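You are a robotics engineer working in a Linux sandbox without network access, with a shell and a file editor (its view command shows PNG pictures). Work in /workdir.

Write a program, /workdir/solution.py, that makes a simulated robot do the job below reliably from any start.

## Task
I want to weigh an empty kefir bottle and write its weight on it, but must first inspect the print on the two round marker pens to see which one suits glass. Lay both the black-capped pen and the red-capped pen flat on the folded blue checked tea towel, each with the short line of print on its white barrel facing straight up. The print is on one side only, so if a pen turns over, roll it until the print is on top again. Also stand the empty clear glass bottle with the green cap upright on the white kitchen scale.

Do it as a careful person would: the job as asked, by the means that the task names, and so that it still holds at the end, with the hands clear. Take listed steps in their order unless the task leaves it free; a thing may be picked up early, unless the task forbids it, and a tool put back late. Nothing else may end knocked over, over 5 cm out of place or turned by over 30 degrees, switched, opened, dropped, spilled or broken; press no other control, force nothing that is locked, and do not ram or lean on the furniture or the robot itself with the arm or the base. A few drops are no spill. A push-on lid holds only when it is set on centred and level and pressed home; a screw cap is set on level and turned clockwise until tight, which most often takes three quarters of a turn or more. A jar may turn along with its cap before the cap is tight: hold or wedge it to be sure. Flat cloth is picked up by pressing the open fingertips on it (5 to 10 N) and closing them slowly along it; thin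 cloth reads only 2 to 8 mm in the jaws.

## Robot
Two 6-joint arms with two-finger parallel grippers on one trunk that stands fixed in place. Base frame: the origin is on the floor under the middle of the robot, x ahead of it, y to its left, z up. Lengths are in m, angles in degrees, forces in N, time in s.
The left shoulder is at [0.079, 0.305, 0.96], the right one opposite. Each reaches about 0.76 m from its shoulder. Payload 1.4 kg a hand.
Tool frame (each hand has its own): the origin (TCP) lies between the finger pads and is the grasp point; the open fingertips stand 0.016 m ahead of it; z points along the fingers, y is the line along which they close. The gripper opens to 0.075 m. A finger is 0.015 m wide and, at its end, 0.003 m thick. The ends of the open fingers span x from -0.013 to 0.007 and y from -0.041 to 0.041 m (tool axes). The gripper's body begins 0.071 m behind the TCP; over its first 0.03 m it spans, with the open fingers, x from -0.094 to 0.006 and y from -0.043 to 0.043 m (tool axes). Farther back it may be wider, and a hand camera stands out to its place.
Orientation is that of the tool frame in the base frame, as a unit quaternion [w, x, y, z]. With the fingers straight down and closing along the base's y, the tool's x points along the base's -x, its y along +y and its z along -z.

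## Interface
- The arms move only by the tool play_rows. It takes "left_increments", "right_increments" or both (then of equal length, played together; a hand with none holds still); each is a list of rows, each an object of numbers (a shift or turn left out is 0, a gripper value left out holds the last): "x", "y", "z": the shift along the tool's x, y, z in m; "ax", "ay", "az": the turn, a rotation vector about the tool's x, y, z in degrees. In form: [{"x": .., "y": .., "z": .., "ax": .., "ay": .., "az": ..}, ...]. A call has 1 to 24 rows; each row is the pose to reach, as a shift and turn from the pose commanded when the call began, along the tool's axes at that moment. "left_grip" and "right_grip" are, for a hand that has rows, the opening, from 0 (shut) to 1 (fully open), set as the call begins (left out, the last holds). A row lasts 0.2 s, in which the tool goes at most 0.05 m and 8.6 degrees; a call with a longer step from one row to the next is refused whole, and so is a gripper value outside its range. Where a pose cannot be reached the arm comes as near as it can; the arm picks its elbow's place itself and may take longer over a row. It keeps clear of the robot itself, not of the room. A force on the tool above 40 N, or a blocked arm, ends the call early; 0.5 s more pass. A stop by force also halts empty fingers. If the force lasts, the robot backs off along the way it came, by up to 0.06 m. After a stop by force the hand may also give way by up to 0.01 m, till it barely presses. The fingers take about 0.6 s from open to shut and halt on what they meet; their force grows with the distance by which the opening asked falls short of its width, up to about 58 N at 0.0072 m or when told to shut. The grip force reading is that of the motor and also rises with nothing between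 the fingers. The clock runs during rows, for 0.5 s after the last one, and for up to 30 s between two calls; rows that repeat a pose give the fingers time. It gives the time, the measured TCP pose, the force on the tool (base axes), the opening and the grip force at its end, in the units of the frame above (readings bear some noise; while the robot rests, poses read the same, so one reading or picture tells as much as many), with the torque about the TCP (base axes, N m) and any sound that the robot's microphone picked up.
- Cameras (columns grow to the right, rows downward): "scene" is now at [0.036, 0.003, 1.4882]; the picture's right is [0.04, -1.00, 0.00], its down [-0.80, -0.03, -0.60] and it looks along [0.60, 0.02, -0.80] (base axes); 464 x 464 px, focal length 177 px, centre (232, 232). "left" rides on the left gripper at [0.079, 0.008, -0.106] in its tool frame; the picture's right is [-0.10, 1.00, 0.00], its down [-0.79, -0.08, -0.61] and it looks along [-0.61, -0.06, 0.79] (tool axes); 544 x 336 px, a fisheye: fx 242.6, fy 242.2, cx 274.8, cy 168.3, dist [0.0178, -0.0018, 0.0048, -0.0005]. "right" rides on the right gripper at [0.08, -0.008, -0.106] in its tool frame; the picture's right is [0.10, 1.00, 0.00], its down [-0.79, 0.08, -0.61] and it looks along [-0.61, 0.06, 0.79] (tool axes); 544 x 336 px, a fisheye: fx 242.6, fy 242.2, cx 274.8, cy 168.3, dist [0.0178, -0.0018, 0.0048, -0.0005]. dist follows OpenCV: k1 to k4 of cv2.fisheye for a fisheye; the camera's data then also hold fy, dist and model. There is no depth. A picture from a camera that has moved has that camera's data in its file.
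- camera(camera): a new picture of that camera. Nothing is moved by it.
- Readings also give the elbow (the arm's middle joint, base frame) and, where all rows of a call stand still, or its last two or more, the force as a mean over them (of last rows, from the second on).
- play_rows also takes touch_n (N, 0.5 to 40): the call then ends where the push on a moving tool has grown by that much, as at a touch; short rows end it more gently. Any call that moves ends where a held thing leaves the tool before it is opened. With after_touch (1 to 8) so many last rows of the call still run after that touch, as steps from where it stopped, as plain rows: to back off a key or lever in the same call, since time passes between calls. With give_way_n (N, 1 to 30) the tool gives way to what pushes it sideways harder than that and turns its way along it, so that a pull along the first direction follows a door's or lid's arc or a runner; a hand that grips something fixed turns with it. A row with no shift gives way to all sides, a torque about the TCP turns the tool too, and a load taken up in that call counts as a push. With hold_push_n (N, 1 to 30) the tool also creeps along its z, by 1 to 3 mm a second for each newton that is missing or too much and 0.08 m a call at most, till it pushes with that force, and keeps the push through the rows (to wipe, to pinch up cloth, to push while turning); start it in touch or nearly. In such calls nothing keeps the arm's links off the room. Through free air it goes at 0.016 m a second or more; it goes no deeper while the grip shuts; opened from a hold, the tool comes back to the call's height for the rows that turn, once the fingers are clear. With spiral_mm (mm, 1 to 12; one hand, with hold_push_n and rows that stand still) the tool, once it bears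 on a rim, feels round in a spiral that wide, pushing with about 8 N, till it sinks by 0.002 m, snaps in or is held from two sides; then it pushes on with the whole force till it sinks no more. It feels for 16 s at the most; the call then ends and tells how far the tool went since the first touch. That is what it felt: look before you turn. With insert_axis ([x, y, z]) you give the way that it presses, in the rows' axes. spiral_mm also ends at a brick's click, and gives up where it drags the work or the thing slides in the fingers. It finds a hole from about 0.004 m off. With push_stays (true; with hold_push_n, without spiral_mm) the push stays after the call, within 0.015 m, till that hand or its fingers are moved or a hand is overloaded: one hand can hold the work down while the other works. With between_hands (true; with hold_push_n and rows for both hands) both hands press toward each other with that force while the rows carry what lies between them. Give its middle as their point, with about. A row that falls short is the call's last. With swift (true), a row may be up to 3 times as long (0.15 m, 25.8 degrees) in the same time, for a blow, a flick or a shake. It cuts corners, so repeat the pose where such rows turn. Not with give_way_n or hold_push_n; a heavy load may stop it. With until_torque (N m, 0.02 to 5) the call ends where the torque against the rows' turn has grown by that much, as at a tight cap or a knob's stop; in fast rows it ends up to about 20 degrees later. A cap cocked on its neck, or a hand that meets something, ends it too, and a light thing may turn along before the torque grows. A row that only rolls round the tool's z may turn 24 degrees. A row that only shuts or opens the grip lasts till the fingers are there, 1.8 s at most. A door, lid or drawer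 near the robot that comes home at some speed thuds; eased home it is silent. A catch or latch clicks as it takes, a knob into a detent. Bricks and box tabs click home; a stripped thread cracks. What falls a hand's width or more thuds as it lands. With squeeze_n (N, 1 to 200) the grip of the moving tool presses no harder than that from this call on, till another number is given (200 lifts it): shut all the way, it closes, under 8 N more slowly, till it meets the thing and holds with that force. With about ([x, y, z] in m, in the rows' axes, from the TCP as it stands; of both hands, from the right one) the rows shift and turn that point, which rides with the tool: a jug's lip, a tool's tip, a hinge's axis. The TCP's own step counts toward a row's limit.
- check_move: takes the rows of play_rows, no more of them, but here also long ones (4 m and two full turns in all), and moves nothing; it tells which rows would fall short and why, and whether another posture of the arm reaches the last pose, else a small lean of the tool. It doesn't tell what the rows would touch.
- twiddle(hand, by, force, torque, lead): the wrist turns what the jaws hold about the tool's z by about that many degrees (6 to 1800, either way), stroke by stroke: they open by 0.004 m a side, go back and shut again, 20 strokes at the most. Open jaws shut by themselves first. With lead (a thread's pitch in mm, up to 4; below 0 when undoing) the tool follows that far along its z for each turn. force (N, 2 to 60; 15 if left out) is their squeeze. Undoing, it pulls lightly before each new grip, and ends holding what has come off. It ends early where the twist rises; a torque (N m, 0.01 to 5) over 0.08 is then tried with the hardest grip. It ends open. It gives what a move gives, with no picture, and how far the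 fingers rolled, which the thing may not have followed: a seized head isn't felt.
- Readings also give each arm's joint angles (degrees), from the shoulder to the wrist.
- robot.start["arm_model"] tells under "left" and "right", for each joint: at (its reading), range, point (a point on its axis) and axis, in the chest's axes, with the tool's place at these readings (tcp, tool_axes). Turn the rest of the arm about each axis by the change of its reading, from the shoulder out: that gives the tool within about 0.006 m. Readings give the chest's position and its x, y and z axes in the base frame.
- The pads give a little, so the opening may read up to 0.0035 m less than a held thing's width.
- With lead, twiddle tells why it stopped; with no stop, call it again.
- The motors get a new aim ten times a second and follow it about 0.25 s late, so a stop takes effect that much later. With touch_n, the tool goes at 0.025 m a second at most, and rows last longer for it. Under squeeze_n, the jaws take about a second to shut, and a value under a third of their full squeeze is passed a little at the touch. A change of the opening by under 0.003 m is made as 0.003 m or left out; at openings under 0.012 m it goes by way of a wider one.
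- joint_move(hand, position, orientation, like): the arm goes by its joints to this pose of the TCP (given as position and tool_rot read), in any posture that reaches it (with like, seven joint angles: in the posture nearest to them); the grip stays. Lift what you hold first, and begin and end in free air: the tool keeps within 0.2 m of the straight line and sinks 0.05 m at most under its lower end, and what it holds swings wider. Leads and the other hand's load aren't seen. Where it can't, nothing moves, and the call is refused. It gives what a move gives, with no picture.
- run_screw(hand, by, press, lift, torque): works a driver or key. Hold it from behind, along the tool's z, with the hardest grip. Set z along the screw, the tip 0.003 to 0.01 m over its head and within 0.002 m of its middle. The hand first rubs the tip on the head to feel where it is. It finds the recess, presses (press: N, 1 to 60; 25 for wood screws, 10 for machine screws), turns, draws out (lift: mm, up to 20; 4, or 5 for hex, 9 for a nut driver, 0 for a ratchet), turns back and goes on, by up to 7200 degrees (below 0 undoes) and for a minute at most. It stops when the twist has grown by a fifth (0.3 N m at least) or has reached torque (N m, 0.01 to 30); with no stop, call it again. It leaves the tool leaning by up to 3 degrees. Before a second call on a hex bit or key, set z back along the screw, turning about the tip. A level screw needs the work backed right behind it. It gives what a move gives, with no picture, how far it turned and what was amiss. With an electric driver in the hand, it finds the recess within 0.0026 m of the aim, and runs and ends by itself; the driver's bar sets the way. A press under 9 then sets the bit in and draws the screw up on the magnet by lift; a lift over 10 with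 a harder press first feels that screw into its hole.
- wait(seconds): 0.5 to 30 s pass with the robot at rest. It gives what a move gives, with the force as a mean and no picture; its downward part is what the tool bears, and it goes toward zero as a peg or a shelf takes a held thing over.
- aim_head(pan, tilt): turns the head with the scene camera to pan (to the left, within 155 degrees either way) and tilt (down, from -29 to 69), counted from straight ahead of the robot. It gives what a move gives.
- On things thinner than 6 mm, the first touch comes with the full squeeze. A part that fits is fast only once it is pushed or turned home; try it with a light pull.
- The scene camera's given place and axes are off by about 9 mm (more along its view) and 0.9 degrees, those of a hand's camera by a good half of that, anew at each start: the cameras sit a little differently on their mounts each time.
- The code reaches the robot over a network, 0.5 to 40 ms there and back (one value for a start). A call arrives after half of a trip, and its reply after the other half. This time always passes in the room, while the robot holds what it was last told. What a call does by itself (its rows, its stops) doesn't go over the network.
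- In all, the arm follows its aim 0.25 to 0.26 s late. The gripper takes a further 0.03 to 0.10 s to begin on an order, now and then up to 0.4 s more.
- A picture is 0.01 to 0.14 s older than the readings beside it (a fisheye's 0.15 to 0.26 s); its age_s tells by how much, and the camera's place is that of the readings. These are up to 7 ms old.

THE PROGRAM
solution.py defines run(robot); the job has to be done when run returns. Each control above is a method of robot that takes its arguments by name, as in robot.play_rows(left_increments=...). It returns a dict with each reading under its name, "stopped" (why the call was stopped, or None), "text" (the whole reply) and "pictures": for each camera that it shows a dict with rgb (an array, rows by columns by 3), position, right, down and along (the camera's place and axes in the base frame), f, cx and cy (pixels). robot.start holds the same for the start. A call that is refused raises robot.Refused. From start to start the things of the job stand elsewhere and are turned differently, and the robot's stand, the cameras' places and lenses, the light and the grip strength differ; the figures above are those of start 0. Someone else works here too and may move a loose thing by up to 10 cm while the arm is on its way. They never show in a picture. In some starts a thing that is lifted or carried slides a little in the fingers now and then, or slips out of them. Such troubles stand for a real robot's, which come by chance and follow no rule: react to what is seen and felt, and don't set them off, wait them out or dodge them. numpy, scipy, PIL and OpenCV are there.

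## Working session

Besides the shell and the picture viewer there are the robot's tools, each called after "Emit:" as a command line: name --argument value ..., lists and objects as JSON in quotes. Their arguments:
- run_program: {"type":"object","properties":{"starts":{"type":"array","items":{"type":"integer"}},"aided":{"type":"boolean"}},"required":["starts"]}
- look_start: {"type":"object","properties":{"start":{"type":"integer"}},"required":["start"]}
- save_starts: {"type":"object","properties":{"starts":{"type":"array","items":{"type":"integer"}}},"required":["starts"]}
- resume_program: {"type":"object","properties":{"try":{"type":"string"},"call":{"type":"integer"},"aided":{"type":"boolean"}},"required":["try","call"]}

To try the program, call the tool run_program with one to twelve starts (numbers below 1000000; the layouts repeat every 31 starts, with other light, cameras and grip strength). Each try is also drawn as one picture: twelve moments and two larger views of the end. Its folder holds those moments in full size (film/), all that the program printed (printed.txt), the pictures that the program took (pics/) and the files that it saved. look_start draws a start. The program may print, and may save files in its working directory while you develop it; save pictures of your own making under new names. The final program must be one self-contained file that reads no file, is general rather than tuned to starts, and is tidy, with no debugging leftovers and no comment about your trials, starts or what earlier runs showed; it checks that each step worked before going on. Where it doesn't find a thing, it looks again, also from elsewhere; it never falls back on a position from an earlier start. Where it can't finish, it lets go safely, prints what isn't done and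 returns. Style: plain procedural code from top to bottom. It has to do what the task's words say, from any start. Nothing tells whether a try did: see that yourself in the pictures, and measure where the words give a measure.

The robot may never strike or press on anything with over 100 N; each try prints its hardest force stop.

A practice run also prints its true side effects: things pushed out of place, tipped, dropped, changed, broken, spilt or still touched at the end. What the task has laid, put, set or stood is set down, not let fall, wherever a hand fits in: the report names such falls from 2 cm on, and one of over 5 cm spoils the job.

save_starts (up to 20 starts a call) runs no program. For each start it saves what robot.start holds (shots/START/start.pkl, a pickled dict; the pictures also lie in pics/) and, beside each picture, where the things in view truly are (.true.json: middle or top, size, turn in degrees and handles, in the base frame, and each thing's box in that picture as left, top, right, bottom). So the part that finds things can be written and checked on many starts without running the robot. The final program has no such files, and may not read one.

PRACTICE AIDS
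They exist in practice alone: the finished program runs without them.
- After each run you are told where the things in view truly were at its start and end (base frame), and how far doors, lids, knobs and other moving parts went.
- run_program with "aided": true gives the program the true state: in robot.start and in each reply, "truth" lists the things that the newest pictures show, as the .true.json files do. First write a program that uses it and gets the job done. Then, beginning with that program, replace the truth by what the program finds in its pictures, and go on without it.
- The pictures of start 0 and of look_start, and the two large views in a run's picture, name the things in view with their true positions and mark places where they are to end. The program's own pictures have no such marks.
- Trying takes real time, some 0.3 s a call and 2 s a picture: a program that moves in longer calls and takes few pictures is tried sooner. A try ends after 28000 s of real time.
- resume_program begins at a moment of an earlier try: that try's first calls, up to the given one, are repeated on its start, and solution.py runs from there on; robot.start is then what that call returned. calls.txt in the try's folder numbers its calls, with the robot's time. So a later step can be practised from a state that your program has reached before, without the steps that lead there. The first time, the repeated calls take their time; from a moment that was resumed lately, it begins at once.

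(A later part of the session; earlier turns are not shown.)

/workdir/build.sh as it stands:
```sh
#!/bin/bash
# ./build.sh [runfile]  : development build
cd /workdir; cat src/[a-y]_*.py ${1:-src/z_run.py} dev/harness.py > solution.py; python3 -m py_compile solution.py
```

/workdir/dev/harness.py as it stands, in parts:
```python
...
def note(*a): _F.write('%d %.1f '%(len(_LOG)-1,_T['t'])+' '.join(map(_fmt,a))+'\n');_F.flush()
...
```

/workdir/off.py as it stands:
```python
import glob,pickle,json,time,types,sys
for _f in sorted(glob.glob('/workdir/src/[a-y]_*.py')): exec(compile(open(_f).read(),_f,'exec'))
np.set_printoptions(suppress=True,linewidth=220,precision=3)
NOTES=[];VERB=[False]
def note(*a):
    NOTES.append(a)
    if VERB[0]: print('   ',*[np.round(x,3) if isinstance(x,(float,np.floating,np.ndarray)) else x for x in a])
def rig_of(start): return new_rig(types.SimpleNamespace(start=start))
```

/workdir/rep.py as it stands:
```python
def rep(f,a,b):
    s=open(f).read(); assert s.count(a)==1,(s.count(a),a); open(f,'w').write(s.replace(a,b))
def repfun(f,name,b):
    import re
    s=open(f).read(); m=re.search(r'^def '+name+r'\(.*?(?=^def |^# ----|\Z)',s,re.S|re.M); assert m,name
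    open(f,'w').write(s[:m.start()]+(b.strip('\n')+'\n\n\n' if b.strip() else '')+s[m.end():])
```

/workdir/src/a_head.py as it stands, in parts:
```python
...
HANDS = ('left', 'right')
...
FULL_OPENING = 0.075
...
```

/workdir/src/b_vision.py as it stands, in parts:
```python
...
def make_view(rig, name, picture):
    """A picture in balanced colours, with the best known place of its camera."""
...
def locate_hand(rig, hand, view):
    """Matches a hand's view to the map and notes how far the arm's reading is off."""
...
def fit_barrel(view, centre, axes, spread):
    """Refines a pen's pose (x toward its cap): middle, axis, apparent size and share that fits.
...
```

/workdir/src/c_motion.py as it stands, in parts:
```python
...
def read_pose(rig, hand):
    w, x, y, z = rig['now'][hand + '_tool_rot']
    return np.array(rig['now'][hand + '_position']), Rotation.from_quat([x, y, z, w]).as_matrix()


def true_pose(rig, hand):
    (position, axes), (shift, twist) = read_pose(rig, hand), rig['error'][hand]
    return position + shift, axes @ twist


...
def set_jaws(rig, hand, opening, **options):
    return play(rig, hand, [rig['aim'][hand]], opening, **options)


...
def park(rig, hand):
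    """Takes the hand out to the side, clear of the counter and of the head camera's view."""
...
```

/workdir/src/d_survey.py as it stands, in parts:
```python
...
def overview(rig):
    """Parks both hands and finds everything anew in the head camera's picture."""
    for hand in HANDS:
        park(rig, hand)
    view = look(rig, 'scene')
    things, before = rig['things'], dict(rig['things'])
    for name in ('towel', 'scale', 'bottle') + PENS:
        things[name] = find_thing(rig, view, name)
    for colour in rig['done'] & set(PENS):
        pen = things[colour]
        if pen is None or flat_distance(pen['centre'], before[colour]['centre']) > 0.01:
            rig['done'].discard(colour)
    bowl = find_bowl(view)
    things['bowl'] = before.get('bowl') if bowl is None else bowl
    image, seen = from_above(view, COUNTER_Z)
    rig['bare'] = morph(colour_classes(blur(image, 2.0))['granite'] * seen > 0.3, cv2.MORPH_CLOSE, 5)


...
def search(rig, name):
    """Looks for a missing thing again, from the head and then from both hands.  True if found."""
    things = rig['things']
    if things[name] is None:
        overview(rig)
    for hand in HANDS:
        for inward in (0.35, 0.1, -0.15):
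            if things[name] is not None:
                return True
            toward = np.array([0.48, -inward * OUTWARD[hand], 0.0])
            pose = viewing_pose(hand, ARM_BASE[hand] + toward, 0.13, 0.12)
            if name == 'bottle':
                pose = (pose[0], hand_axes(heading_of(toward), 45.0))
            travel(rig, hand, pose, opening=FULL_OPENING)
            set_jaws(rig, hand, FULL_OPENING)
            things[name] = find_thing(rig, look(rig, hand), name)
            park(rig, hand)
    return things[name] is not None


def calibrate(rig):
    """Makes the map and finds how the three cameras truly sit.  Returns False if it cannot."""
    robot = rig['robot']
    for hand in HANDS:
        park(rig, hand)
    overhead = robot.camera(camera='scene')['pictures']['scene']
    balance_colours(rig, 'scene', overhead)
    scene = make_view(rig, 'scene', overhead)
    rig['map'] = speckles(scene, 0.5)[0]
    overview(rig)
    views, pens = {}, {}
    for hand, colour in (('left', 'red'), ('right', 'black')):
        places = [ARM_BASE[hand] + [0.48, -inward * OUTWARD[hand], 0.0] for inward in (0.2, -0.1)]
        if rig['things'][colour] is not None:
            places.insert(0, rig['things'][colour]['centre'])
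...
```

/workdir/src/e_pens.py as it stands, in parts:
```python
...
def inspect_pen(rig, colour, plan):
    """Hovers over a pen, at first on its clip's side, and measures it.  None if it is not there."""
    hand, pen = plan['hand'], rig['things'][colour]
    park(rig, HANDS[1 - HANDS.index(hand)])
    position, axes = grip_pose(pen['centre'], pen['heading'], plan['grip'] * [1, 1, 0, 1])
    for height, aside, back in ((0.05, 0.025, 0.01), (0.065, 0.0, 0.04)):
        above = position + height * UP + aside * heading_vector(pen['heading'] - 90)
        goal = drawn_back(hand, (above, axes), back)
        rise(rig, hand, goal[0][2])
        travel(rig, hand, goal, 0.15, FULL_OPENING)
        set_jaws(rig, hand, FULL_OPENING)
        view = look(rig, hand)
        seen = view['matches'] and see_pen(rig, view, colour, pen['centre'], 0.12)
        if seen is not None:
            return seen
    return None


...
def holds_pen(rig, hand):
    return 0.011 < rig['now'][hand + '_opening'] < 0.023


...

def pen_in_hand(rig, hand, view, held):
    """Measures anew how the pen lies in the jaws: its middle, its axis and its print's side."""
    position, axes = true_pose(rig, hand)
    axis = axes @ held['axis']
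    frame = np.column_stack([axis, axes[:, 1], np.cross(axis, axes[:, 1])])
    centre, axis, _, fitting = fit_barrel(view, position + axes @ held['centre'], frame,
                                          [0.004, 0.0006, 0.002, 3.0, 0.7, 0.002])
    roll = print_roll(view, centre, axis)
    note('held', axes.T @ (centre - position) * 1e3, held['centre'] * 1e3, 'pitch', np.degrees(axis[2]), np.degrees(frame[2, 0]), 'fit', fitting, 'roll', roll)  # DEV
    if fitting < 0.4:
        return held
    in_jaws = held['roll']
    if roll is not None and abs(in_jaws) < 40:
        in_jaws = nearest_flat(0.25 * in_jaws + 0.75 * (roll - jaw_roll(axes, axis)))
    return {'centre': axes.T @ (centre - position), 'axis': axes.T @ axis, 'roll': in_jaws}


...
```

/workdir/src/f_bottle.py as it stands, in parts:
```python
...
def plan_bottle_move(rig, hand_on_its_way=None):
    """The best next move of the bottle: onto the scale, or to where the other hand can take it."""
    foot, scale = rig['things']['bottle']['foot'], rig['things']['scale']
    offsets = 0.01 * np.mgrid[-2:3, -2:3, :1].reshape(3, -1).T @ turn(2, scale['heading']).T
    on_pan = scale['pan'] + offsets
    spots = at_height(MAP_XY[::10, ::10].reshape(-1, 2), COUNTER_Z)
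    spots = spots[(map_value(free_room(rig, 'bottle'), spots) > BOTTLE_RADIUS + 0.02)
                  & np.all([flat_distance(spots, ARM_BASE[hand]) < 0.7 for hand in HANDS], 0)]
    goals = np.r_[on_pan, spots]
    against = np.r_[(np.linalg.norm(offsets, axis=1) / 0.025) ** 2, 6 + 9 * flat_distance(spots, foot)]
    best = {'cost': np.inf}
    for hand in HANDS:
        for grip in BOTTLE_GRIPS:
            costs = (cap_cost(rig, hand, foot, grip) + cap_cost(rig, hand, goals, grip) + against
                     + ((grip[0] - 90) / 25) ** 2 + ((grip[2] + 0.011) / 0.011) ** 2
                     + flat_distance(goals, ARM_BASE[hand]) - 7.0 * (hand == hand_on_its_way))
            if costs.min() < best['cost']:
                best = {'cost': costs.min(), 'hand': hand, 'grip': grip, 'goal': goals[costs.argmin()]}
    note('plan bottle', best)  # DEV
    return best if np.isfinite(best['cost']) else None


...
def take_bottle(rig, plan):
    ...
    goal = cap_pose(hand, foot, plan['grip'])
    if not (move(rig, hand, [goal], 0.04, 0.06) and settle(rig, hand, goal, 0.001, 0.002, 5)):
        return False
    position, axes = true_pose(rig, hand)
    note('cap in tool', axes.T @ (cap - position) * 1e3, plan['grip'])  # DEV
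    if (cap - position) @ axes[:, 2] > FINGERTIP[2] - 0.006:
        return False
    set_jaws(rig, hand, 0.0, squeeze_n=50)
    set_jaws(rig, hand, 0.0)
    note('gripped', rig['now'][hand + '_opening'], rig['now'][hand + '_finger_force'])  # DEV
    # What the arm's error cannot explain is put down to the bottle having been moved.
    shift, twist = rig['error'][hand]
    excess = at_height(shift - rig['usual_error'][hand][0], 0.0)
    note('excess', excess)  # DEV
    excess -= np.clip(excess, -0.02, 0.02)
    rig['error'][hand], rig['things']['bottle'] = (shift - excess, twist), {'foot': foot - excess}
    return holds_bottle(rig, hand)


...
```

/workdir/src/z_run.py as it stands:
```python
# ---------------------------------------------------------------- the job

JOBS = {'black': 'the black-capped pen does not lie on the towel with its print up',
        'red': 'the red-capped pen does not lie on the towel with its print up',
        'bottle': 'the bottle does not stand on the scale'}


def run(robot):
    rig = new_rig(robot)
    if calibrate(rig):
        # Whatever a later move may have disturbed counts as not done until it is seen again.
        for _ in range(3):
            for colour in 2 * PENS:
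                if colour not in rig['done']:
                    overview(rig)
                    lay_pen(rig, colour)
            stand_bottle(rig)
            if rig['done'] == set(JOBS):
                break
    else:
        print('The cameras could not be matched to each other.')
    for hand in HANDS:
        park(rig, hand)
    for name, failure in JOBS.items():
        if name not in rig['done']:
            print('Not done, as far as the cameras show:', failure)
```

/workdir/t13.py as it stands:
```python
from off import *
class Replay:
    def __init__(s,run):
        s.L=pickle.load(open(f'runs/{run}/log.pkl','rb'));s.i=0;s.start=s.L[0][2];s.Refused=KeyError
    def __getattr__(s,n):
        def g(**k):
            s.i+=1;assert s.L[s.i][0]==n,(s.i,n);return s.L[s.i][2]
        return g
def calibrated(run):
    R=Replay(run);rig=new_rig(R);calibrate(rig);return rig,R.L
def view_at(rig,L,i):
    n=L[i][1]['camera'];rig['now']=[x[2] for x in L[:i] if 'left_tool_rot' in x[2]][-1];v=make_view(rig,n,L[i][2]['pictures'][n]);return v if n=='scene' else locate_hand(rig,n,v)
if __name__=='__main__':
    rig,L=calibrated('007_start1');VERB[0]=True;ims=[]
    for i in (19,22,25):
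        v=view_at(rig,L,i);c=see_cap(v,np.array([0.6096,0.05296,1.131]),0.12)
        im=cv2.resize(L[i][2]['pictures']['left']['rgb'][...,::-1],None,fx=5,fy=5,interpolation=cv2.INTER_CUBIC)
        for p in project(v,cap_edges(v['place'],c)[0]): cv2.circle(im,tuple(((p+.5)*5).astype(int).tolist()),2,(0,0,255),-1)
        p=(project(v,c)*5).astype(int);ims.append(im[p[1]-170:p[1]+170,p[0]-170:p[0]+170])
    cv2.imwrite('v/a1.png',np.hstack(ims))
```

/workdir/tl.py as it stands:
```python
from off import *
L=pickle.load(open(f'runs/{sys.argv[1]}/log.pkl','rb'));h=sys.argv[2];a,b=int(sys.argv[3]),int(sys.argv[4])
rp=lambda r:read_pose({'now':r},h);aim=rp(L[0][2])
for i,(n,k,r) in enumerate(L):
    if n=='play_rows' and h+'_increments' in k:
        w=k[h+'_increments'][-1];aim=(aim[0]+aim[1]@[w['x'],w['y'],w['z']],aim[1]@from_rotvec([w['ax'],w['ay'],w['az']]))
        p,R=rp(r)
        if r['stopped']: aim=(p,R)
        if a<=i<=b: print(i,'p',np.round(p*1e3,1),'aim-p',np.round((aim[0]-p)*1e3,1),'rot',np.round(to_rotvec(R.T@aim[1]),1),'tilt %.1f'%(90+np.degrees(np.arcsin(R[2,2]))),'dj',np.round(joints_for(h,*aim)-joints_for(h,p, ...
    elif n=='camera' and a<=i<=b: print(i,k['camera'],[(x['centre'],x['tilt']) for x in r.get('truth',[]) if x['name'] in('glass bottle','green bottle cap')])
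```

View /workdir/runs/012_start22/film.png

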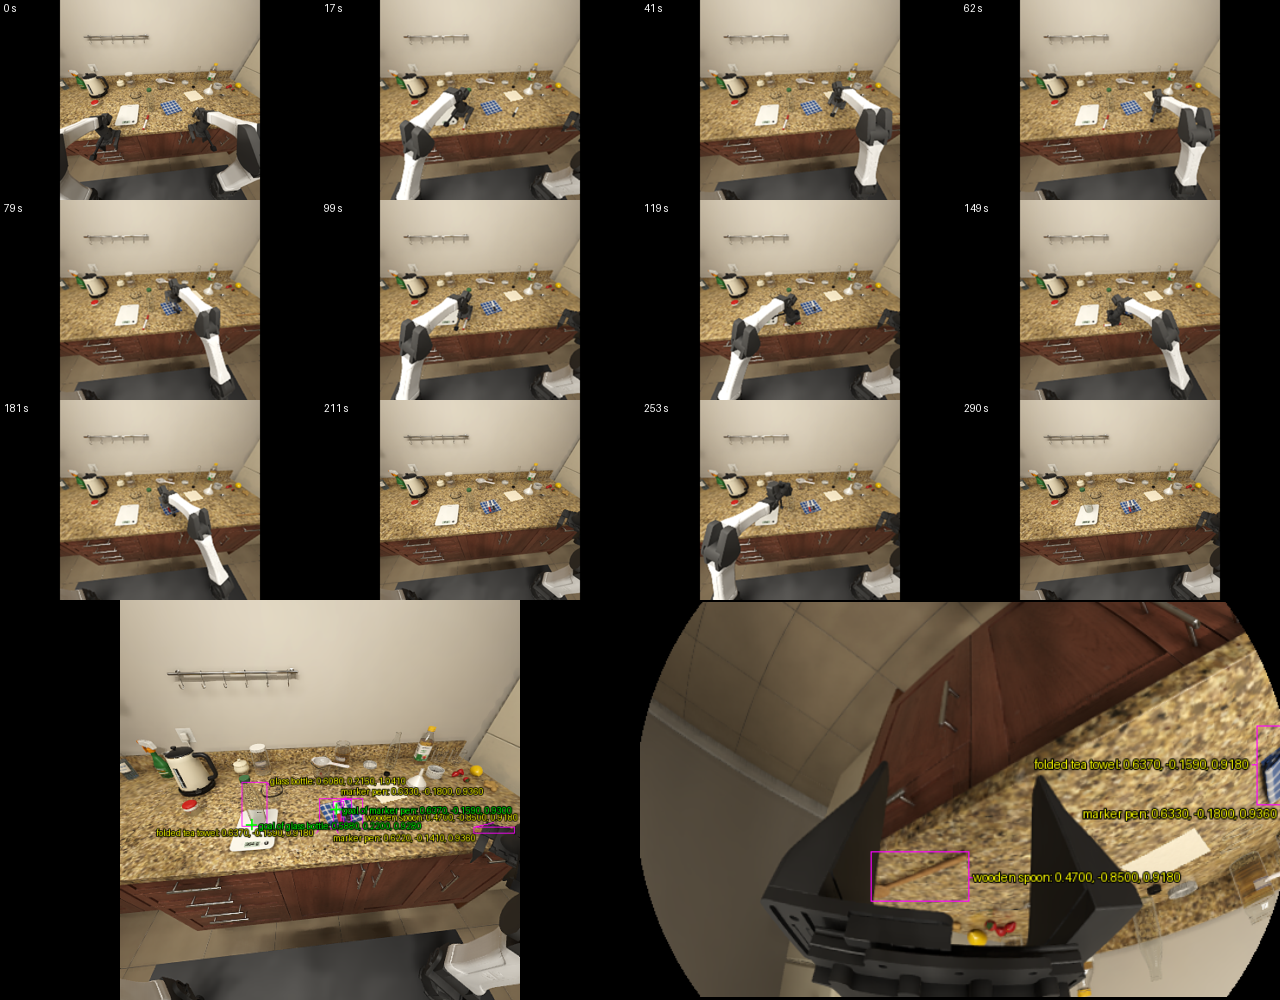

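```bash
cd /workdir && grep -E "plan |laying|held|devlook|CAM (left|right)| pen \[" runs/012_start22/notes.txt | sed -E -e 's/ bot\[[^]]*\] y-?[0-9]+ t0//' -e 's/0\.0000/0/g' -e 's/([ [-])0\./\1./g' -e 's/,//g' | sed -n '5,66p' | cut -c1-150; for r in runs/012_*; do echo $r; grep -E "plan bottle|excess|bared|route|STOP" $r/notes.txt | awk '/plan bottle/{p=$0;next}{if(p)print p;p="";print}' | cut -c1-130; done
```

```text
15 30.6 plan black cost=4.365 hand=right grip=[180 38 0 0] goal=towel centre=[.6036 -.2004 .9352] heading=180
18 42.1 CAM right pen[.543 -.366 .919] y140 t0 tow[.625 -.163 .918] y16 t0 pen[.477 .065 .919] y-16 t0
18 42.1 pen [.5194 -.3785 .9185] 138.6 pitch .4179 stretch .9998 fit 1 roll -1.549
22 46.7 CAM right pen[.543 -.366 .919] y140 t0 tow[.625 -.163 .918] y16 t0 pen[.477 .065 .919] y-16 t0
22 46.7 pen [.5194 -.3787 .9186] 138.7 pitch .4926 stretch 1 fit .925 roll .1173
27 52.1 CAM right pen[.543 -.366 .919] y140 t0 tow[.625 -.163 .918] y16 t0 pen[.477 .065 .919] y-16 t0
27 52.1 pen [.5195 -.3786 .9189] 138.4 pitch .1681 stretch 1 fit .7375 roll .3592
42 68.4 CAM right pen[.624 -.191 .955] y-179 t2 tow[.625 -.163 .918] y16 t0 pen[.477 .065 .919] y-16 t0
43 68.4 held [-1.04 .3098 12.49] [.9031 -0 12.65] pitch -1.166 -.7163 fit .6625 roll -2.492
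43 68.4 laying .9141 .09591 lean .08341
46 72.9 devlook down .0156 [.5955 -.2005 .944]
47 72.9 CAM right pen[.622 -.183 .936] y-178 t0 tow[.625 -.163 .918] y16 t0 pen[.477 .065 .919] y-16 t0
50 76.8 plan black cost=2.489 hand=right grip=[180 38 4 0] goal=towel centre=[.6036 -.2004 .9352] heading=180
54 79.8 CAM right pen[.622 -.184 .936] y-178 t0 tow[.625 -.164 .918] y16 t0 pen[.477 .065 .919] y-16 t0
54 79.8 pen [.6034 -.2008 .9349] -179.8 pitch .5345 stretch 1 fit .975 roll -1.673
57 85.5 plan red cost=7.027 hand=left grip=[0 22 0 0] goal=counter centre=[.435 -0 .9187] heading=270
61 95.8 CAM left pen[.622 -.184 .936] y-178 t0 tow[.625 -.164 .918] y16 t0 pen[.477 .065 .919] y-16 t0
61 95.8 pen [.4675 .05135 .9185] -17.44 pitch -.1152 stretch .9999 fit 1 roll 1.861
66 101.5 CAM left pen[.622 -.184 .936] y-178 t0 tow[.625 -.164 .918] y16 t0 pen[.477 .065 .919] y-16 t0
66 101.5 pen [.4675 .05105 .9185] -17.85 pitch -.1702 stretch 1 fit 1 roll .3976
69 104.8 CAM left pen[.622 -.184 .936] y-178 t0 tow[.625 -.164 .918] y16 t0 pen[.477 .065 .919] y-16 t0
69 104.8 pen [.4674 .05114 .9185] -17.88 pitch -.2135 stretch 1 fit 1 roll 1.199
78 116.0 CAM left pen[.622 -.184 .936] y-178 t0 tow[.625 -.164 .918] y16 t0 pen[.443 .017 .959] y-87 t5
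78 116.0 held [-1.247 -.4263 10.51] [-.09602 -0 9.838] pitch 4.437 3.04 fit .7 roll -6.155
78 116.0 laying -3.264 .2943 lean -.2942
82 121.8 devlook down .0158 [.4362 .0045 .9283]
83 121.8 CAM left pen[.622 -.184 .936] y-178 t0 tow[.625 -.164 .918] y16 t0 pen[.447 .015 .919] y-89 t1
86 126.2 plan red cost=5.137 hand=right grip=[180 38 0 0] goal=towel centre=[.5968 -.1456 .9352] heading=192
93 142.5 CAM right pen[.622 -.184 .936] y-178 t0 tow[.625 -.164 .918] y16 t0 pen[.447 .015 .919] y-89 t0
93 142.5 pen [.4366 .0026 .9185] -90.68 pitch .2815 stretch .9999 fit .9875 roll -2.38
96 146.1 CAM right pen[.622 -.184 .936] y-178 t0 tow[.625 -.164 .918] y16 t0 pen[.447 .015 .919] y-89 t0
96 146.1 pen [.4367 .0032 .9185] -90.54 pitch .4258 stretch 1 fit .975 roll -1.628
100 150.0 CAM right pen[.622 -.184 .936] y-178 t0 tow[.625 -.164 .918] y16 t0 pen[.447 .015 .919] y-89 t0
100 150.0 pen [.4371 .0029 .9187] -89.99 pitch .3115 stretch 1 fit .8375 roll .1046
109 161.3 CAM right pen[.622 -.184 .936] y-178 t0 tow[.625 -.164 .918] y16 t0 pen[.607 -.131 .958] y-165 t2
110 161.3 held [-.03977 .3639 11.61] [.3457 0 11.82] pitch .485 .5886 fit .6875 roll -81.29
110 161.3 laying -56.05 46.3 lean -7.944
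114 167.2 devlook down .0156 [.5907 -.1467 .9458]
115 167.2 CAM right pen[.622 -.184 .936] y-178 t0 tow[.625 -.164 .918] y16 t0 pen[.615 -.131 .937] y-167 t8
118 171.7 plan red cost=3.678 hand=right grip=[180 38 0 0] goal=towel centre=[.604 -.1564 .9352] heading=180
122 174.8 CAM right pen[.622 -.181 .936] y-178 t0 tow[.625 -.16 .918] y16 t0 pen[.615 -.126 .935] y-167 t18
122 174.8 pen [.5988 -.1443 .9349] -169 pitch .5987 stretch 1 fit 1 roll 19.81
125 178.2 CAM right pen[.622 -.181 .936] y-178 t0 tow[.625 -.16 .918] y16 t0 pen[.615 -.126 .935] y-167 t18
125 178.2 pen [.5988 -.1442 .9351] -169.1 pitch .6601 stretch 1 fit 1 roll 18.53
130 183.3 CAM right pen[.622 -.181 .936] y-178 t0 tow[.626 -.16 .918] y15 t0 pen[.615 -.126 .935] y-167 t18
130 183.3 pen [.5985 -.1442 .9354] -169.3 pitch .7207 stretch 1 fit .9625 roll 18.9
138 192.3 CAM right pen[.622 -.181 .936] y-178 t0 tow[.626 -.16 .918] y15 t0 pen[.615 -.136 .947] y-178 t17
139 192.3 held [4.317 .3867 16.07] [2.444 0 15.7] pitch -.9966 -.7065 fit .6875 roll 8.552
139 192.3 laying 16.07 .2305 lean -.0732
143 198.9 devlook down .0156 [.6026 -.1552 .9622]
144 198.9 CAM right pen[.633 -.181 .936] y-179 t0 tow[.637 -.16 .918] y15 t0 pen[.622 -.141 .936] y-177 t1
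147 203.6 plan red cost=3.431 hand=right grip=[180 38 0 0] goal=towel centre=[.5968 -.1456 .9352] heading=192
150 205.5 CAM right pen[.633 -.18 .936] y-179 t0 tow[.637 -.159 .918] y15 t0 pen[.622 -.141 .936] y-177 t0
150 205.5 pen [.6049 -.1587 .9349] -178.7 pitch .5387 stretch .9999 fit .9875 roll -.771
153 211.4 plan black cost=5.667 hand=right grip=[180 38 4 0] goal=towel centre=[.6154 -.2098 .9352] heading=180
156 220.9 CAM right pen[.633 -.18 .936] y-179 t0 tow[.637 -.159 .918] y15 t0 pen[.622 -.141 .936] y-177 t0
156 220.9 pen [.6148 -.1975 .9348] 179.2 pitch .4097 stretch .9998 fit .9625 roll .7777
158 225.9 plan bottle cost=0.5336 hand=left grip=[90 -.014 -.011] goal=[.584 .1994 .928]
160 234.5 CAM left pen[.633 -.18 .936] y-179 t0 tow[.637 -.159 .918] y15 t0 pen[.622 -.141 .936] y-177 t0
160 234.5 plan bottle cost=-6.466 hand=left grip=[90 -.014 -.011] goal=[.584 .1994 .928]
162 237.6 CAM left pen[.633 -.18 .936] y-179 t0 tow[.637 -.159 .918] y15 t0 pen[.622 -.141 .936] y-177 t0
162 237.6 plan bottle cost=-6.466 hand=left grip=[90 -.014 -.011] goal=[.584 .1994 .928]
runs/012_start18
93 149.4 plan bottle cost=-4.137 hand=left grip=[106 -0.0080 0.0000] goal=[0.598 0.17 0.928]
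97 155.2 excess [-0.01251 0.0036 0.0000]
97 155.2 route [0.7443 0.0026 0.91] [0.6861 0.02631 0.919] [0.598 0.17 0.928] 0.038
118 179.7 bared 0.0063 0.8849
runs/012_start22
164 239.9 plan bottle cost=-6.466 hand=left grip=[90 -0.014 -0.011] goal=[0.584 0.1994 0.928]
168 245.7 excess [-0.0032 -0.01123 0.0000]
168 245.7 route [0.5948 0.0053 0.91] [0.5894 0.1023 0.919] [0.584 0.1994 0.928] 0.038
185 266.3 bared 0.01519 0.9464
runs/012_start24
102 162.7 plan bottle cost=-1.863 hand=left grip=[113 -0.0040 0.0040] goal=[0.59 0.272 0.928]
110 172.3 excess [-0.01885 0.0072 0.0000]
110 172.3 route [0.7462 0.0037 0.91] [0.6681 0.1378 0.919] [0.59 0.272 0.928] 0.038
114 178.6 STOPPED stopped in row 5 (left hand): the held thing left the tool; the commanded pose is now the measured one []
127 204.4 plan bottle cost=-2.863 hand=left grip=[113 -0.0040 0.0040] goal=[0.59 0.272 0.928]
134 212.9 excess [-0.01837 0.0047 0.0000]
134 212.9 route [0.7421 0.0058 0.91] [0.666 0.1389 0.919] [0.59 0.272 0.928] 0.038
156 240.3 bared 0.0071 0.7628
runs/012_start3
103 158.7 plan bottle cost=-6.363 hand=left grip=[98 -0.014 -0.011] goal=[0.58 0.178 0.928]
107 164.1 excess [0.0033 0.0003 0.0000]
107 164.1 route [0.6941 0.02708 0.91] [0.667 0.04254 0.919] [0.58 0.178 0.928] 0.038
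125 185.5 bared 0.0050 0.9359
runs/012_start5
101 161.8 plan bottle cost=-6.327 hand=right grip=[90 -0.014 -0.011] goal=[0.54 0.172 0.928]
105 166.6 excess [0.0004 -0.0035 0.0000]
105 166.6 route [0.653 -0.09011 0.91] [0.5965 0.04095 0.919] [0.54 0.172 0.928] 0.038
126 192.0 bared 0.0041 0.8321
runs/012_start9
99 156.0 plan bottle cost=-6.507 hand=left grip=[90 -0.014 -0.011] goal=[0.546 0.218 0.928]
103 161.0 excess [0.01189 -0.0087 0.0000]
103 161.0 route [0.5954 0.05622 0.91] [0.5707 0.1371 0.919] [0.546 0.218 0.928] 0.038
120 180.5 bared 0.0088 0.9528
```

```bash
cd /workdir && grep -E "locate|settle" runs/012_start22/notes.txt | awk '$1>=100 && $1<=156' | grep -vE "^(10[1-7]|12[3-9]|13[1-6]) .*settle" | cut -c1-130; for r in runs/012_* runs/006_*; do grep -E -B9 "held" $r/notes.txt | grep -E "CAM (left|right)|locate|held|ink" | sed -E -e 's/ (bot|tow)\[[^]]*\] y-?[0-9]+ t0//g' -e 's/pen\[[^]]*0.9(19|36)\] y-?[0-9]+ t[0-9]+//' -e 's/pen\[[^]]*, (0\.9[0-9]*)\] y-?[0-9]+/\1/' -e 's/held .*pitch/pitch/' -e 's/^[0-9]+ [0-9.]+ //' -e 's/locate (left|right) ([0-9]+) .*/n=\2/' | tr '\n' ' ' | sed 's/CAM/\n/g'; done | cut -c1-120
```

```text
100 150.0 locate right 110 [-15.15 -10.86 3.855] [1.216 -2.225 1.231]
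109 161.3 locate right 296 [-19.23 -14.72 3.319] [-0.7814 -1.437 2.041]
111 163.7   settle 1.742 [2.751 0.8973 -10.77] [0.1984 -0.5136 -0.2893]
112 165.2   settle -0.08156 [-3.549 -1.203 -2.672] [-0.1289 0.9057 -0.08067]
113 166.3   settle 0.0098 [-2.349 -0.8027 -2.272] [-0.1173 0.7982 -0.07734]
122 174.8 locate right 487 [-18.08 -16.78 1.577] [-0.7334 -1.22 2.381]
125 178.2 locate right 328 [-18.32 -16.76 -0.01579] [-0.8128 -0.8013 2.723]
130 183.3 locate right 158 [-17.68 -16.77 -1.243] [-0.6913 -0.4072 2.727]
138 192.3 locate right 290 [-12.9 -11.18 14.99] [-1.454 -2.902 4.026]
140 195.1   settle -1.529 [-2.091 -1.64 -14] [-0.02012 0.7057 0.5004]
141 196.7   settle -1.881 [-3.591 -1.74 -13.4] [0.5355 2.002 -0.4118]
142 198.0   settle -2.052 [-4.491 -1.94 -12.8] [0.42 1.789 -0.3717]
150 205.5 locate right 460 [-17.2 -16.56 5.504] [-1.14 -1.56 2.778]
156 220.9 locate right 628 [-13.57 -15.19 20.38] [-1.578 -3.718 3.143]

 right 0.954 t1  n=419 ink 0.3213 2.395 -9.605 pitch -0.5073 0.4927 fit 0.7 roll -2.903 
 right  0.954 t0 n=327 ink 0.3579 13.25 13.25 pitch -0.412 -0.2297 fit 0.725 roll 0.4031 
 right 0.955 t2  n=252 ink 0.2173 6.149 -7.851 pitch -1.166 -0.7163 fit 0.6625 roll -2.492 ink 0.2868 10.14 -7.858 
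 left  0.959 t5 n=206 ink 0.4851 3.404 -12.6 pitch 4.437 3.04 fit 0.7 roll -6.155 
 right  0.958 t2 n=296 ink 0.1838 -77.12 -11.12 pitch 0.485 0.5886 fit 0.6875 roll -81.29 
 right  0.947 t17 n=290 ink 0.2187 17.83 7.83 pitch -0.9966 -0.7065 fit 0.6875 roll 8.552 
 right 0.954 t4  n=577 ink 0.3181 10.88 -3.12 pitch -0.6045 -0.0764 fit 0.625 roll -0.529 
 left  0.954 t0 n=446 ink 0.5076 15.61 -8.388 pitch -0.2011 -0.1761 fit 0.6 roll 10.1 STOPPED stopped in row 5 (left han
 right 0.955 t0  n=417 ink 0.1572 2.837 -9.163 pitch 0.1501 0.3599 fit 0.7625 roll -3.915 
 right  0.954 t0 n=501 ink 0.4351 14.06 8.063 pitch -0.09348 -0.5457 fit 0.6125 roll 2.105 
 right 0.954 t1  n=799 ink 0.4171 14.42 2.424 pitch -0.6096 -0.1427 fit 0.85 roll 0.5788 ink 0.1761 11.03 5.03 
 left  0.953 t0 n=472 ink 0.3326 15.4 5.402 pitch 0.1251 0.4687 fit 0.525 roll 5.757 
 right 0.952 t1  n=431 ink 0.3709 3.973 -6.027 pitch 0.9889 1.772 fit 0.7375 roll -5.087 
 right  0.96 t1 n=341 ink 0.194 2.677 -13.32 pitch -0.1447 0.5169 fit 0.75 roll -6.259 
 right 0.951 t2  n=926 ink 0.4504 -1.276 -5.276 pitch -1.9 -0.03058 fit 0.75 roll -3.599 
 left  0.952 t1 n=277 ink 0.3202 15.66 -0.3432 pitch 0.2996 0.2196 fit 0.575 roll 6.65 
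 right 0.955 t71  n=456 ink 0.2998 -67.52 -23.52 pitch 0.5774 0.6664 fit 0.75 roll -79.5 ink 0.2976 -28.15 -22.15 
 right 0.955 t36  n=479 ink 0.422 -32.64 -22.64 pitch 0.493 0.5165 fit 0.7 roll -41.12 n=391 
 right 0.955 t36  n=458 ink 0.1966 42.35 10.35 pitch 0.9415 0.9195 fit 0.625 roll 35.9 
 left  0.943 t2 n=364 ink 0.5235 13 -11 pitch -1.775 -1.776 fit 0.5625 roll 7.248 ink 0.334 5.703 5.703 
 right  0.969 t1 n=543 ink 0.3899 11.01 7.014 pitch 0.2972 0.4156 fit 0.525 roll 1.474 
 right  0.953 t2 n=394 ink 0.401 4.581 8.581 pitch -0.6852 -0.9968 fit 0.6625 roll -3.08 
 right  0.944 t1 n=502 ink 0.2316 12.74 -9.265 pitch -0.5984 -1.552 fit 0.675 roll 6.255 
 right  0.944 t2 n=505 ink 0.2278 13.18 7.184 pitch -0.2798 -1.6 fit 0.75 roll 1.702 
 right 0.956 t1  n=646 ink 0.311 11.92 7.925 pitch 0.6811 0.7367 fit 0.7375 roll 2.112 
 left  0.955 t3 n=469 ink 0.4125 16.12 0.1164 pitch 0.8974 0.9728 fit 0.6 roll 9.312 
```

```bash
cd /workdir && python3 tl.py 012_start22 right 134 142 | cut -c1-130;python3 tl.py 012_start22 right 153 157 | cut -c1-130; cat > t17.py <<'E'
from off import *
for f in sorted(glob.glob('runs/012*/log.pkl')+glob.glob('runs/006*/log.pkl')):
    L=pickle.load(open(f,'rb'));m={}
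    for h in HANDS:
        p,R=read_pose({'now':L[0][2]},h);m[h]=R.T@(np.array(L[0][2]['pictures'][h]['position'])-p)
    o=[]
    for i,(n,k,r) in enumerate(L):
        if n=='camera' and k['camera']!='scene':
            h=k['camera'];P=[x[2] for x in L[:i] if 'left_tool_rot' in x[2]]
            c=[(lambda p,R:p+R@m[h])(*read_pose({'now':x},h)) for x in P[-2:]]
            d1=np.linalg.norm(np.array(r['pictures'][h]['position'])-c[1])*1e3;d0=np.linalg.norm(c[1]-c[0])*1e3
            last=[x for x in L[:i] if x[0]=='play_rows'][-1][1];still=len(last.get(h+'_increments',[0]))==1
            if d1>1.2 or (still and d0>2): o.append('%d:%.1f%s'%(i,d1,'/%.1f'%d0 if still else ''))
    print(f[5:16],o)
E
python3 t17.py
```

```text
134 p [ 608.  -125.4  950.1] aim-p [0.7 1.1 7.1] rot [-0.1 -0.8  0.3] tilt 40.9 dj [-0.6 -0.2 -0.1] F [-0.7, -0.4, 0.5] 0.0156 
135 p [ 608.2 -125.8  981.8] aim-p [ 0.5  1.5 -3.4] rot [-0.1  0.1 -0.1] tilt 41.8 dj [ 0.3  0.2 -0.4] F [-6.7, -3.2, -2.6] 0.0156
136 p [ 603.  -138.2  958.8] aim-p [ 4.3 -0.3  5. ] rot [-0.  -1.   0.6] tilt 40.1 dj [ 1.1 -2.9  0.6] F [2.1, 2.4, 1.7] 0.0156 
137 p [ 605.3 -137.1  954.8] aim-p [ 2.  -1.4  9. ] rot [-0.  -1.   0.6] tilt 40.1 dj [-0.5 -0.8  0. ] F [7.8, 3.5, 0.0] 0.0156 
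138 right [([0.613, 0.024, 1.023], 0), ([0.613, 0.024, 1.131], 0)]
139 scene [([0.613, 0.024, 1.023], 0), ([0.613, 0.024, 1.131], 0)]
140 p [ 612.4 -143.9  948.5] aim-p [-2.1 -1.6 -5. ] rot [-0.1  0.7  0.5] tilt 36.1 dj [-0.3  1.4 -0.5] F [-1.0, 0.3, 1.1] 0.0156 
141 p [ 613.9 -143.8  947.9] aim-p [ -5.8  -3.3 -18.4] rot [0.3 2.7 0. ] tilt 37.4 dj [1.  1.3 0.5] F [7.7, 3.5, 5.6] 0.0156 
142 p [ 614.8 -143.6  947.3] aim-p [ -7.7  -5.2 -28.7] rot [ 0.7  4.2 -0.4] tilt 37.2 dj [2.1 1.1 1.1] F [0.1, -0.1, 6.1] 0.0156 
153 scene [([0.613, 0.024, 1.023], 0)]
154 p [ 610.7 -166.   987. ] aim-p [2.9 2.2 2.5] rot [-0.4 -0.9 -0.3] tilt 35.2 dj [-0.1  0.  -0.9] F [-0.6, -0.7, 0.2] 0.0749 
155 p [ 613.7 -165.2  986.9] aim-p [-0.1  1.4  2.6] rot [-0.2 -0.5 -0.3] tilt 35.6 dj [-1.8  3.1 -1.8] F [2.8, 0.5, -1.0] 0.0749 
156 right [([0.613, 0.024, 1.023], 0), ([0.613, 0.024, 1.131], 0)]
157 p [ 259.6 -504.4 1031.2] aim-p [ 0.4 -2.6 -1.6] rot [-0.1  0.3 -0.3] tilt 11.8 dj [ 0.7 -0.4 -0. ] F [-2.7, 3.6, -2.8] 0.0749 
006_start0/ []
006_start16 ['145:1.2/0.0', '192:0.9/2.1']
006_start3/ []
006_start7/ ['69:1.2/0.2']
012_start18 ['89:1.7', '91:2.2', '93:1.8', '107:1.8', '109:1.5', '111:1.4', '113:1.6', '115:1.8', '117:1.9', '132:1.8']
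012_start22 ['78:2.1/0.1', '83:1.8', '138:0.6/4.7', '150:0.6/3.0', '156:0.6/2.9', '160:1.3']
012_start24 ['145:1.3']
012_start3/ ['99:0.6/17.4']
012_start5/ ['115:1.3', '125:1.2']
012_start9/ []
```

```bash
cd /workdir && for r in runs/012_* runs/006_*; do grep "locate [lr]" $r/notes.txt | sed -E 's/^([0-9]+) .*locate (.)[a-z]* [0-9]+ \[[^ ]+ [^ ]+ ([^]]+)\].*/\2 \3/' | awk 'NR>4{printf "%s%.0f ",$1,$2}' | cut -c1-200; echo; done; cat > dev/e3.py <<'E'
def run(robot):
    import time
    print(robot.start['right_position'],robot.start['right_joint angles'])
    def series(n):
        print([round(robot.camera(camera='right')['pictures']['right']['position'][2]*1e3,1) for _ in range(n) if not time.sleep(0.08)])
    series(5)
    for i in range(2):
        r=robot.play_rows(right_increments=[{}],right_grip=1.0);print(r['right_position'],r['right_joint angles']);series(4)
    for i in range(2):
        r=robot.wait(seconds=0.5);print(r['right_position'],r['right_joint angles'],r['time_s']);series(2)
E
./build.sh dev/e3.py
```

```text
l4 r1 r2 r2 r2 r1 r1 r1 r4 r1 r2 r1 r2 

l-7 r2 r2 r3 r6 r3 r2 l-10 l-9 l-9 l-7 r3 r3 r4 r3 r2 r-0 r-1 r15 r6 r20 

l3 r-4 r-4 r-4 r-5 r-5 r-6 l6 l6 l6 l6 l5 r-6 

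l2 r2 r0 r-0 r0 r-1 r-2 r1 r-0 r-0 r-1 r-2 r-1 

l-2 r-2 r-3 r-4 r-3 r-2 r-3 l-3 l-3 l-3 l-5 r-3 r-2 

l-3 r-2 r-1 r-2 r-1 r-5 r-6 r-8 r-9 r-9 r-5 r-7 r-4 

l-1 r0 r-0 r-1 r0 r-1 r-1 r-1 r-2 l-2 l-2 l-1 l-4 l-5 l-5 r-1 

l1 r1 r3 r3 r3 r1 r1 r1 r1 r2 r1 r1 r1 r1 r1 r2 r1 r1 r1 r1 r2 r0 l0 l-0 l-0 l-2 l-1 l-1 r-0 r-1 r-1 r-1 r-1 r-1 r1 r2 r2 r1 

l1 r2 r-0 r-0 r-0 r-0 r-0 r-0 r-0 r-0 r-1 r-0 r-0 r-0 r-0 r-0 r-0 r-0 r-0 r-0 r-0 r-1 r-0 r-0 r-0 r-0 r1 r-1 r-1 r-2 r-2 r-2 r-2 r-3 r-3 r-4 r-3 r-3 r-2 r-2 r-2 r-2 r-2 r-2 r-2 

l-4 r0 r2 r2 r3 r3 r4 r4 r2 l-7 l-6 l-6 l-8 l-10 l-9 l-9 
```

Emit:
resume_program --try "012_start22" --call 154

```text
start 22: the program ran to its end; ended at 226 s after 21 calls; force stops 0; side effects: none; picture: runs/013_start22/film.png
truly, at the start (base frame, m): marker pen middle [0.543, -0.366, 0.919], turned 140.0 degrees; folded tea towel middle [0.625, -0.163, 0.918], turned 16.0 degrees; marker pen middle [0.477, 0.065, 0.919], turned -16.0 degrees; glass bottle middle [0.613, 0.024, 1.023], turned 61.0 degrees; kitchen scale pan top [0.588, 0.22, 0.928], turned -90.0 degrees; kitchen scale tare button middle [0.484, 0.165, 0.929], slid to -0.0 (shut 0.0, open 0.002); kitchen scale middle [0.57, 0.22, 0.919], turned -90.0 degrees; top left unit drawer middle [0.627, 0.45, 0.786], slid to 0.0 (shut 0.0, open 0.475); right middle cupboard door middle [0.429, -0.449, 0.515], turned to 0.0 degrees (shut 0.0, open 108.0); second left unit drawer middle [0.627, 0.45, 0.641], slid to 0.0 (shut 0.0, open 0.475)
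truly, at the end (base frame, m): marker pen middle [0.633, -0.18, 0.936], turned -179.0 degrees; folded tea towel middle [0.637, -0.159, 0.918], turned 15.0 degrees; marker pen middle [0.622, -0.141, 0.936], turned -177.0 degrees; glass bottle middle [0.613, 0.024, 1.023], turned 61.0 degrees; kitchen scale pan top [0.588, 0.22, 0.928], turned -90.0 degrees; green bottle cap middle [0.613, 0.024, 1.131], turned 60.0 degrees; cotton string middle [0.842, -0.274, 0.911]; muslin jar cover middle [0.78, -0.44, 0.91], its own corners [[0.685, -0.378, 0.91], [0.718, -0.535, 0.91], [0.875, -0.502, 0.91], [0.842, -0.345, 0.91]], 100% lying open; white plastic strainer middle [0.94, -0.147, 0.996], turned -120.0 degrees; kitchen scale tare button middle [0.484, 0.165, 0.929], slid to -0.0 (shut 0.0, open 0.002); glass measuring jug middle [0.983, -0.105, 0.958], turned -19.0 degrees; small glass bowl middle [0.78, 0.17, 0.939], turned -90.0 degrees; kitchen scale middle [0.57, 0.22, 0.919], turned -90.0 degrees; water kefir jar middle [1.042, -0.237, 0.994], turned -119.0 degrees
truly, parts that move: kitchen scale tare button slides from 0 (shut) to 2 (open) mm: -0 at the start, -0 to -0 on the way, -0 at the end; top left unit drawer slides from 0 (shut) to 475 (open) mm: 0 at the start, 0 to 0 on the way, 0 at the end; right middle cupboard door turns from 0 (shut) to 108 (open) degrees: 0 at the start, 0 to 0 on the way, 0 at the end; second left unit drawer slides from 0 (shut) to 475 (open) mm: 0 at the start, 0 to 0 on the way, 0 at the end; left middle cupboard door turns from 0 (shut) to 108 (open) degrees: 0 at the start, 0 to 0 on the way, 0 at the end; dial turns from 0 (shut) to 355 (open) degrees: 0 at the start, 0 to 0 on the way, 0 at the end
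[0.6106, -0.166, 0.987] [16.2, 57.6, 0.0, 20.7, 68.3, 101.7, 11.7]
[np.float64(1025.5), np.float64(1021.1), np.float64(1021.9), np.float64(1024.6), np.float64(1026.8)]
[0.6128, -0.1655, 0.9843] [16.2, 59.2, 0.0, 18.1, 69.2, 101.6, 11.6]
[np.float64(1025.4), np.float64(1025.4), np.float64(1025.4), np.float64(1025.4)]
[0.6128, -0.1655, 0.9843] [16.2, 59.2, 0.0, 18.1, 69.2, 101.6, 11.6]
[np.float64(1025.4), np.float64(1025.4), np.float64(1025.4), np.float64(1025.4)]
[0.6128, -0.1655, 0.9842] [16.2, 59.2, 0.0, 18.2, 69.2, 101.6, 11.6] 224.2
[np.float64(1025.4), np.float64(1025.4)]
[0.6127, -0.1655, 0.9842] [16.2, 59.2, 0.0, 18.2, 69.2, 101.6, 11.5] 225.5
[np.float64(1025.4), np.float64(1025.4)]
```

```bash
cd /workdir && cat > t18.py <<'E'
from t13 import *
rig,L=calibrated('012_start22');VERB[0]=True
for i in (122,130,138,144,150,156):
    print(i,L[i][2]['pictures']['right'].get('age_s'),[x[2] for x in L[:i] if 'left_tool_rot' in x[2]][-1]['right_joint angles']);v=view_at(rig,L,i)
M=pickle.load(open('runs/013_start22/log.pkl','rb'))
for i,(n,k,r) in enumerate(M):
    if n=='camera':
        VERB[0]=False;v=view_at(rig,M,i);print(i,r['pictures']['right'].get('age_s'),(v['place']-r['pictures']['right']['position'])*1e3,v['place'][2])
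E
python3 t18.py
```

```text
122 0.217 [20.8, 50.4, 0.0, 35.6, 58.6, 96.4, 5.0]
    locate right 493 [-18.051 -16.75    1.539] [-0.722 -1.222  2.381]
130 0.238 [24.2, 52.3, 0.0, 42.1, 50.7, 112.3, -2.3]
    locate right 157 [-17.732 -16.741  -1.243] [-0.681 -0.434  2.737]
138 0.225 [24.0, 62.1, 0.0, 21.6, 66.3, 117.8, 7.5]
    locate right 291 [-12.974 -11.144  15.084] [-1.47  -2.886  4.024]
144 0.237 [18.3, 51.0, 0.0, 43.6, 50.2, 102.1, 11.2]
    locate right 159 [-18.936 -14.801   3.728] [-1.091 -1.289  2.371]
150 0.234 [20.8, 58.5, 0.0, 20.9, 68.2, 103.2, 13.3]
    locate right 460 [-17.196 -16.539   5.502] [-1.136 -1.56   2.779]
156 0.243 [16.2, 59.2, 0.0, 17.6, 69.2, 101.6, 11.6]
    locate right 626 [-13.548 -15.258  20.366] [-1.592 -3.718  3.134]
1 0.241 [-12.579 -12.686  13.654] 1.0391537742533934
2 0.237 [-12.8   -13.088  18.189] 1.0392893547699829
3 0.234 [-11.311 -11.886  16.831] 1.0387306753124754
4 0.23 [-11.763 -12.355  12.612] 1.0372116382235301
5 0.217 [-12.925 -12.616  10.46 ] 1.03725958677437
7 0.243 [-17.577 -13.721  -1.892] 1.0235081909629073
8 0.239 [-17.754 -13.791  -2.465] 1.022934997860581
9 0.226 [-17.811 -13.892  -2.439] 1.0229613545028107
10 0.222 [-17.912 -13.906  -2.294] 1.0231057779964186
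12 0.248 [-17.861 -14.031  -2.312] 1.0230884271121454
13 0.245 [-17.859 -14.015  -2.298] 1.023102175885612
14 0.231 [-17.857 -14.038  -2.298] 1.023101640012065
15 0.228 [-17.795 -13.981  -2.399] 1.0230005766685144
17 0.233 [-17.813 -13.948  -2.397] 1.0230032215577132
18 0.23 [-17.843 -13.839  -2.362] 1.0230383031844201
20 0.222 [-17.864 -13.885  -2.408] 1.0229917268041262
21 0.241 [-17.858 -13.868  -2.403] 1.0229968359190351
```

```bash
cd /workdir && cat > e.py <<'E'
from rep import *
c='src/c_motion.py';d='src/d_survey.py';e='src/e_pens.py';f='src/f_bottle.py';b='src/b_vision.py'
repfun(c,'look','''
def still_picture(rig, name):
    """A picture taken when the arms have had time to come to rest."""
    rig['now'] = rig['robot'].wait(seconds=1.6)
    return rig['robot'].camera(camera=name)['pictures'][name]


def look(rig, name):
    """A new view.  That of a hand renews where it truly is, and is repeated if that has jumped."""
    if name == 'scene':
        return make_view(rig, name, still_picture(rig, name))
    for _ in range(3):
        before = rig['error'][name][0]
        view = locate_hand(rig, name, make_view(rig, name, still_picture(rig, name)))
        if abs(rig['error'][name][0][2] - before[2]) < 0.005:
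            break
    return view
''')
rep(d,"""            set_jaws(rig, hand, FULL_OPENING)
            things[name]""","""            things[name]""")
rep(d,"""    robot = rig['robot']
    for hand in HANDS:
        park(rig, hand)
    overhead = robot.camera(camera='scene')['pictures']['scene']
""","""    for hand in HANDS:
        park(rig, hand)
    overhead = still_picture(rig, 'scene')
""")
rep(d,"""            set_jaws(rig, hand, FULL_OPENING)
            picture = robot.camera(camera=hand)['pictures'][hand]
""","""            picture = still_picture(rig, hand)
""")
rep(e,"""        set_jaws(rig, hand, FULL_OPENING)
        view = look""","""        view = look""")
repfun(e,'pen_in_hand','''
def pen_in_hand(rig, hand, view, held):
    """Measures anew where the pen lies in the jaws, in case it has slid."""
    position, axes = true_pose(rig, hand)
    axis = axes @ held['axis']
    frame = np.column_stack([axis, axes[:, 1], np.cross(axis, axes[:, 1])])
    centre, axis, _, fitting = fit_barrel(view, position + axes @ held['centre'], frame,
                                          [0.004, 0.0006, 0.002, 3.0, 0.7, 0.002])
    note('held', axes.T @ (centre - position) * 1e3, held['centre'] * 1e3, 'pitch', np.degrees(axis[2]), np.degrees(frame[2, 0]), 'fit', fitting)  # DEV
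    if fitting < 0.4:
        return held
    return dict(held, centre=axes.T @ (centre - position), axis=axes.T @ axis)
''')
rep(e,"""    set_jaws(rig, hand, 0.0)
    return look(rig, hand) if holds_pen(rig, hand) else None
""","""    view = look(rig, hand)
    return view if holds_pen(rig, hand) else None
""")
E
python3 e.py && ./build.sh
```

```text
(no output)
```

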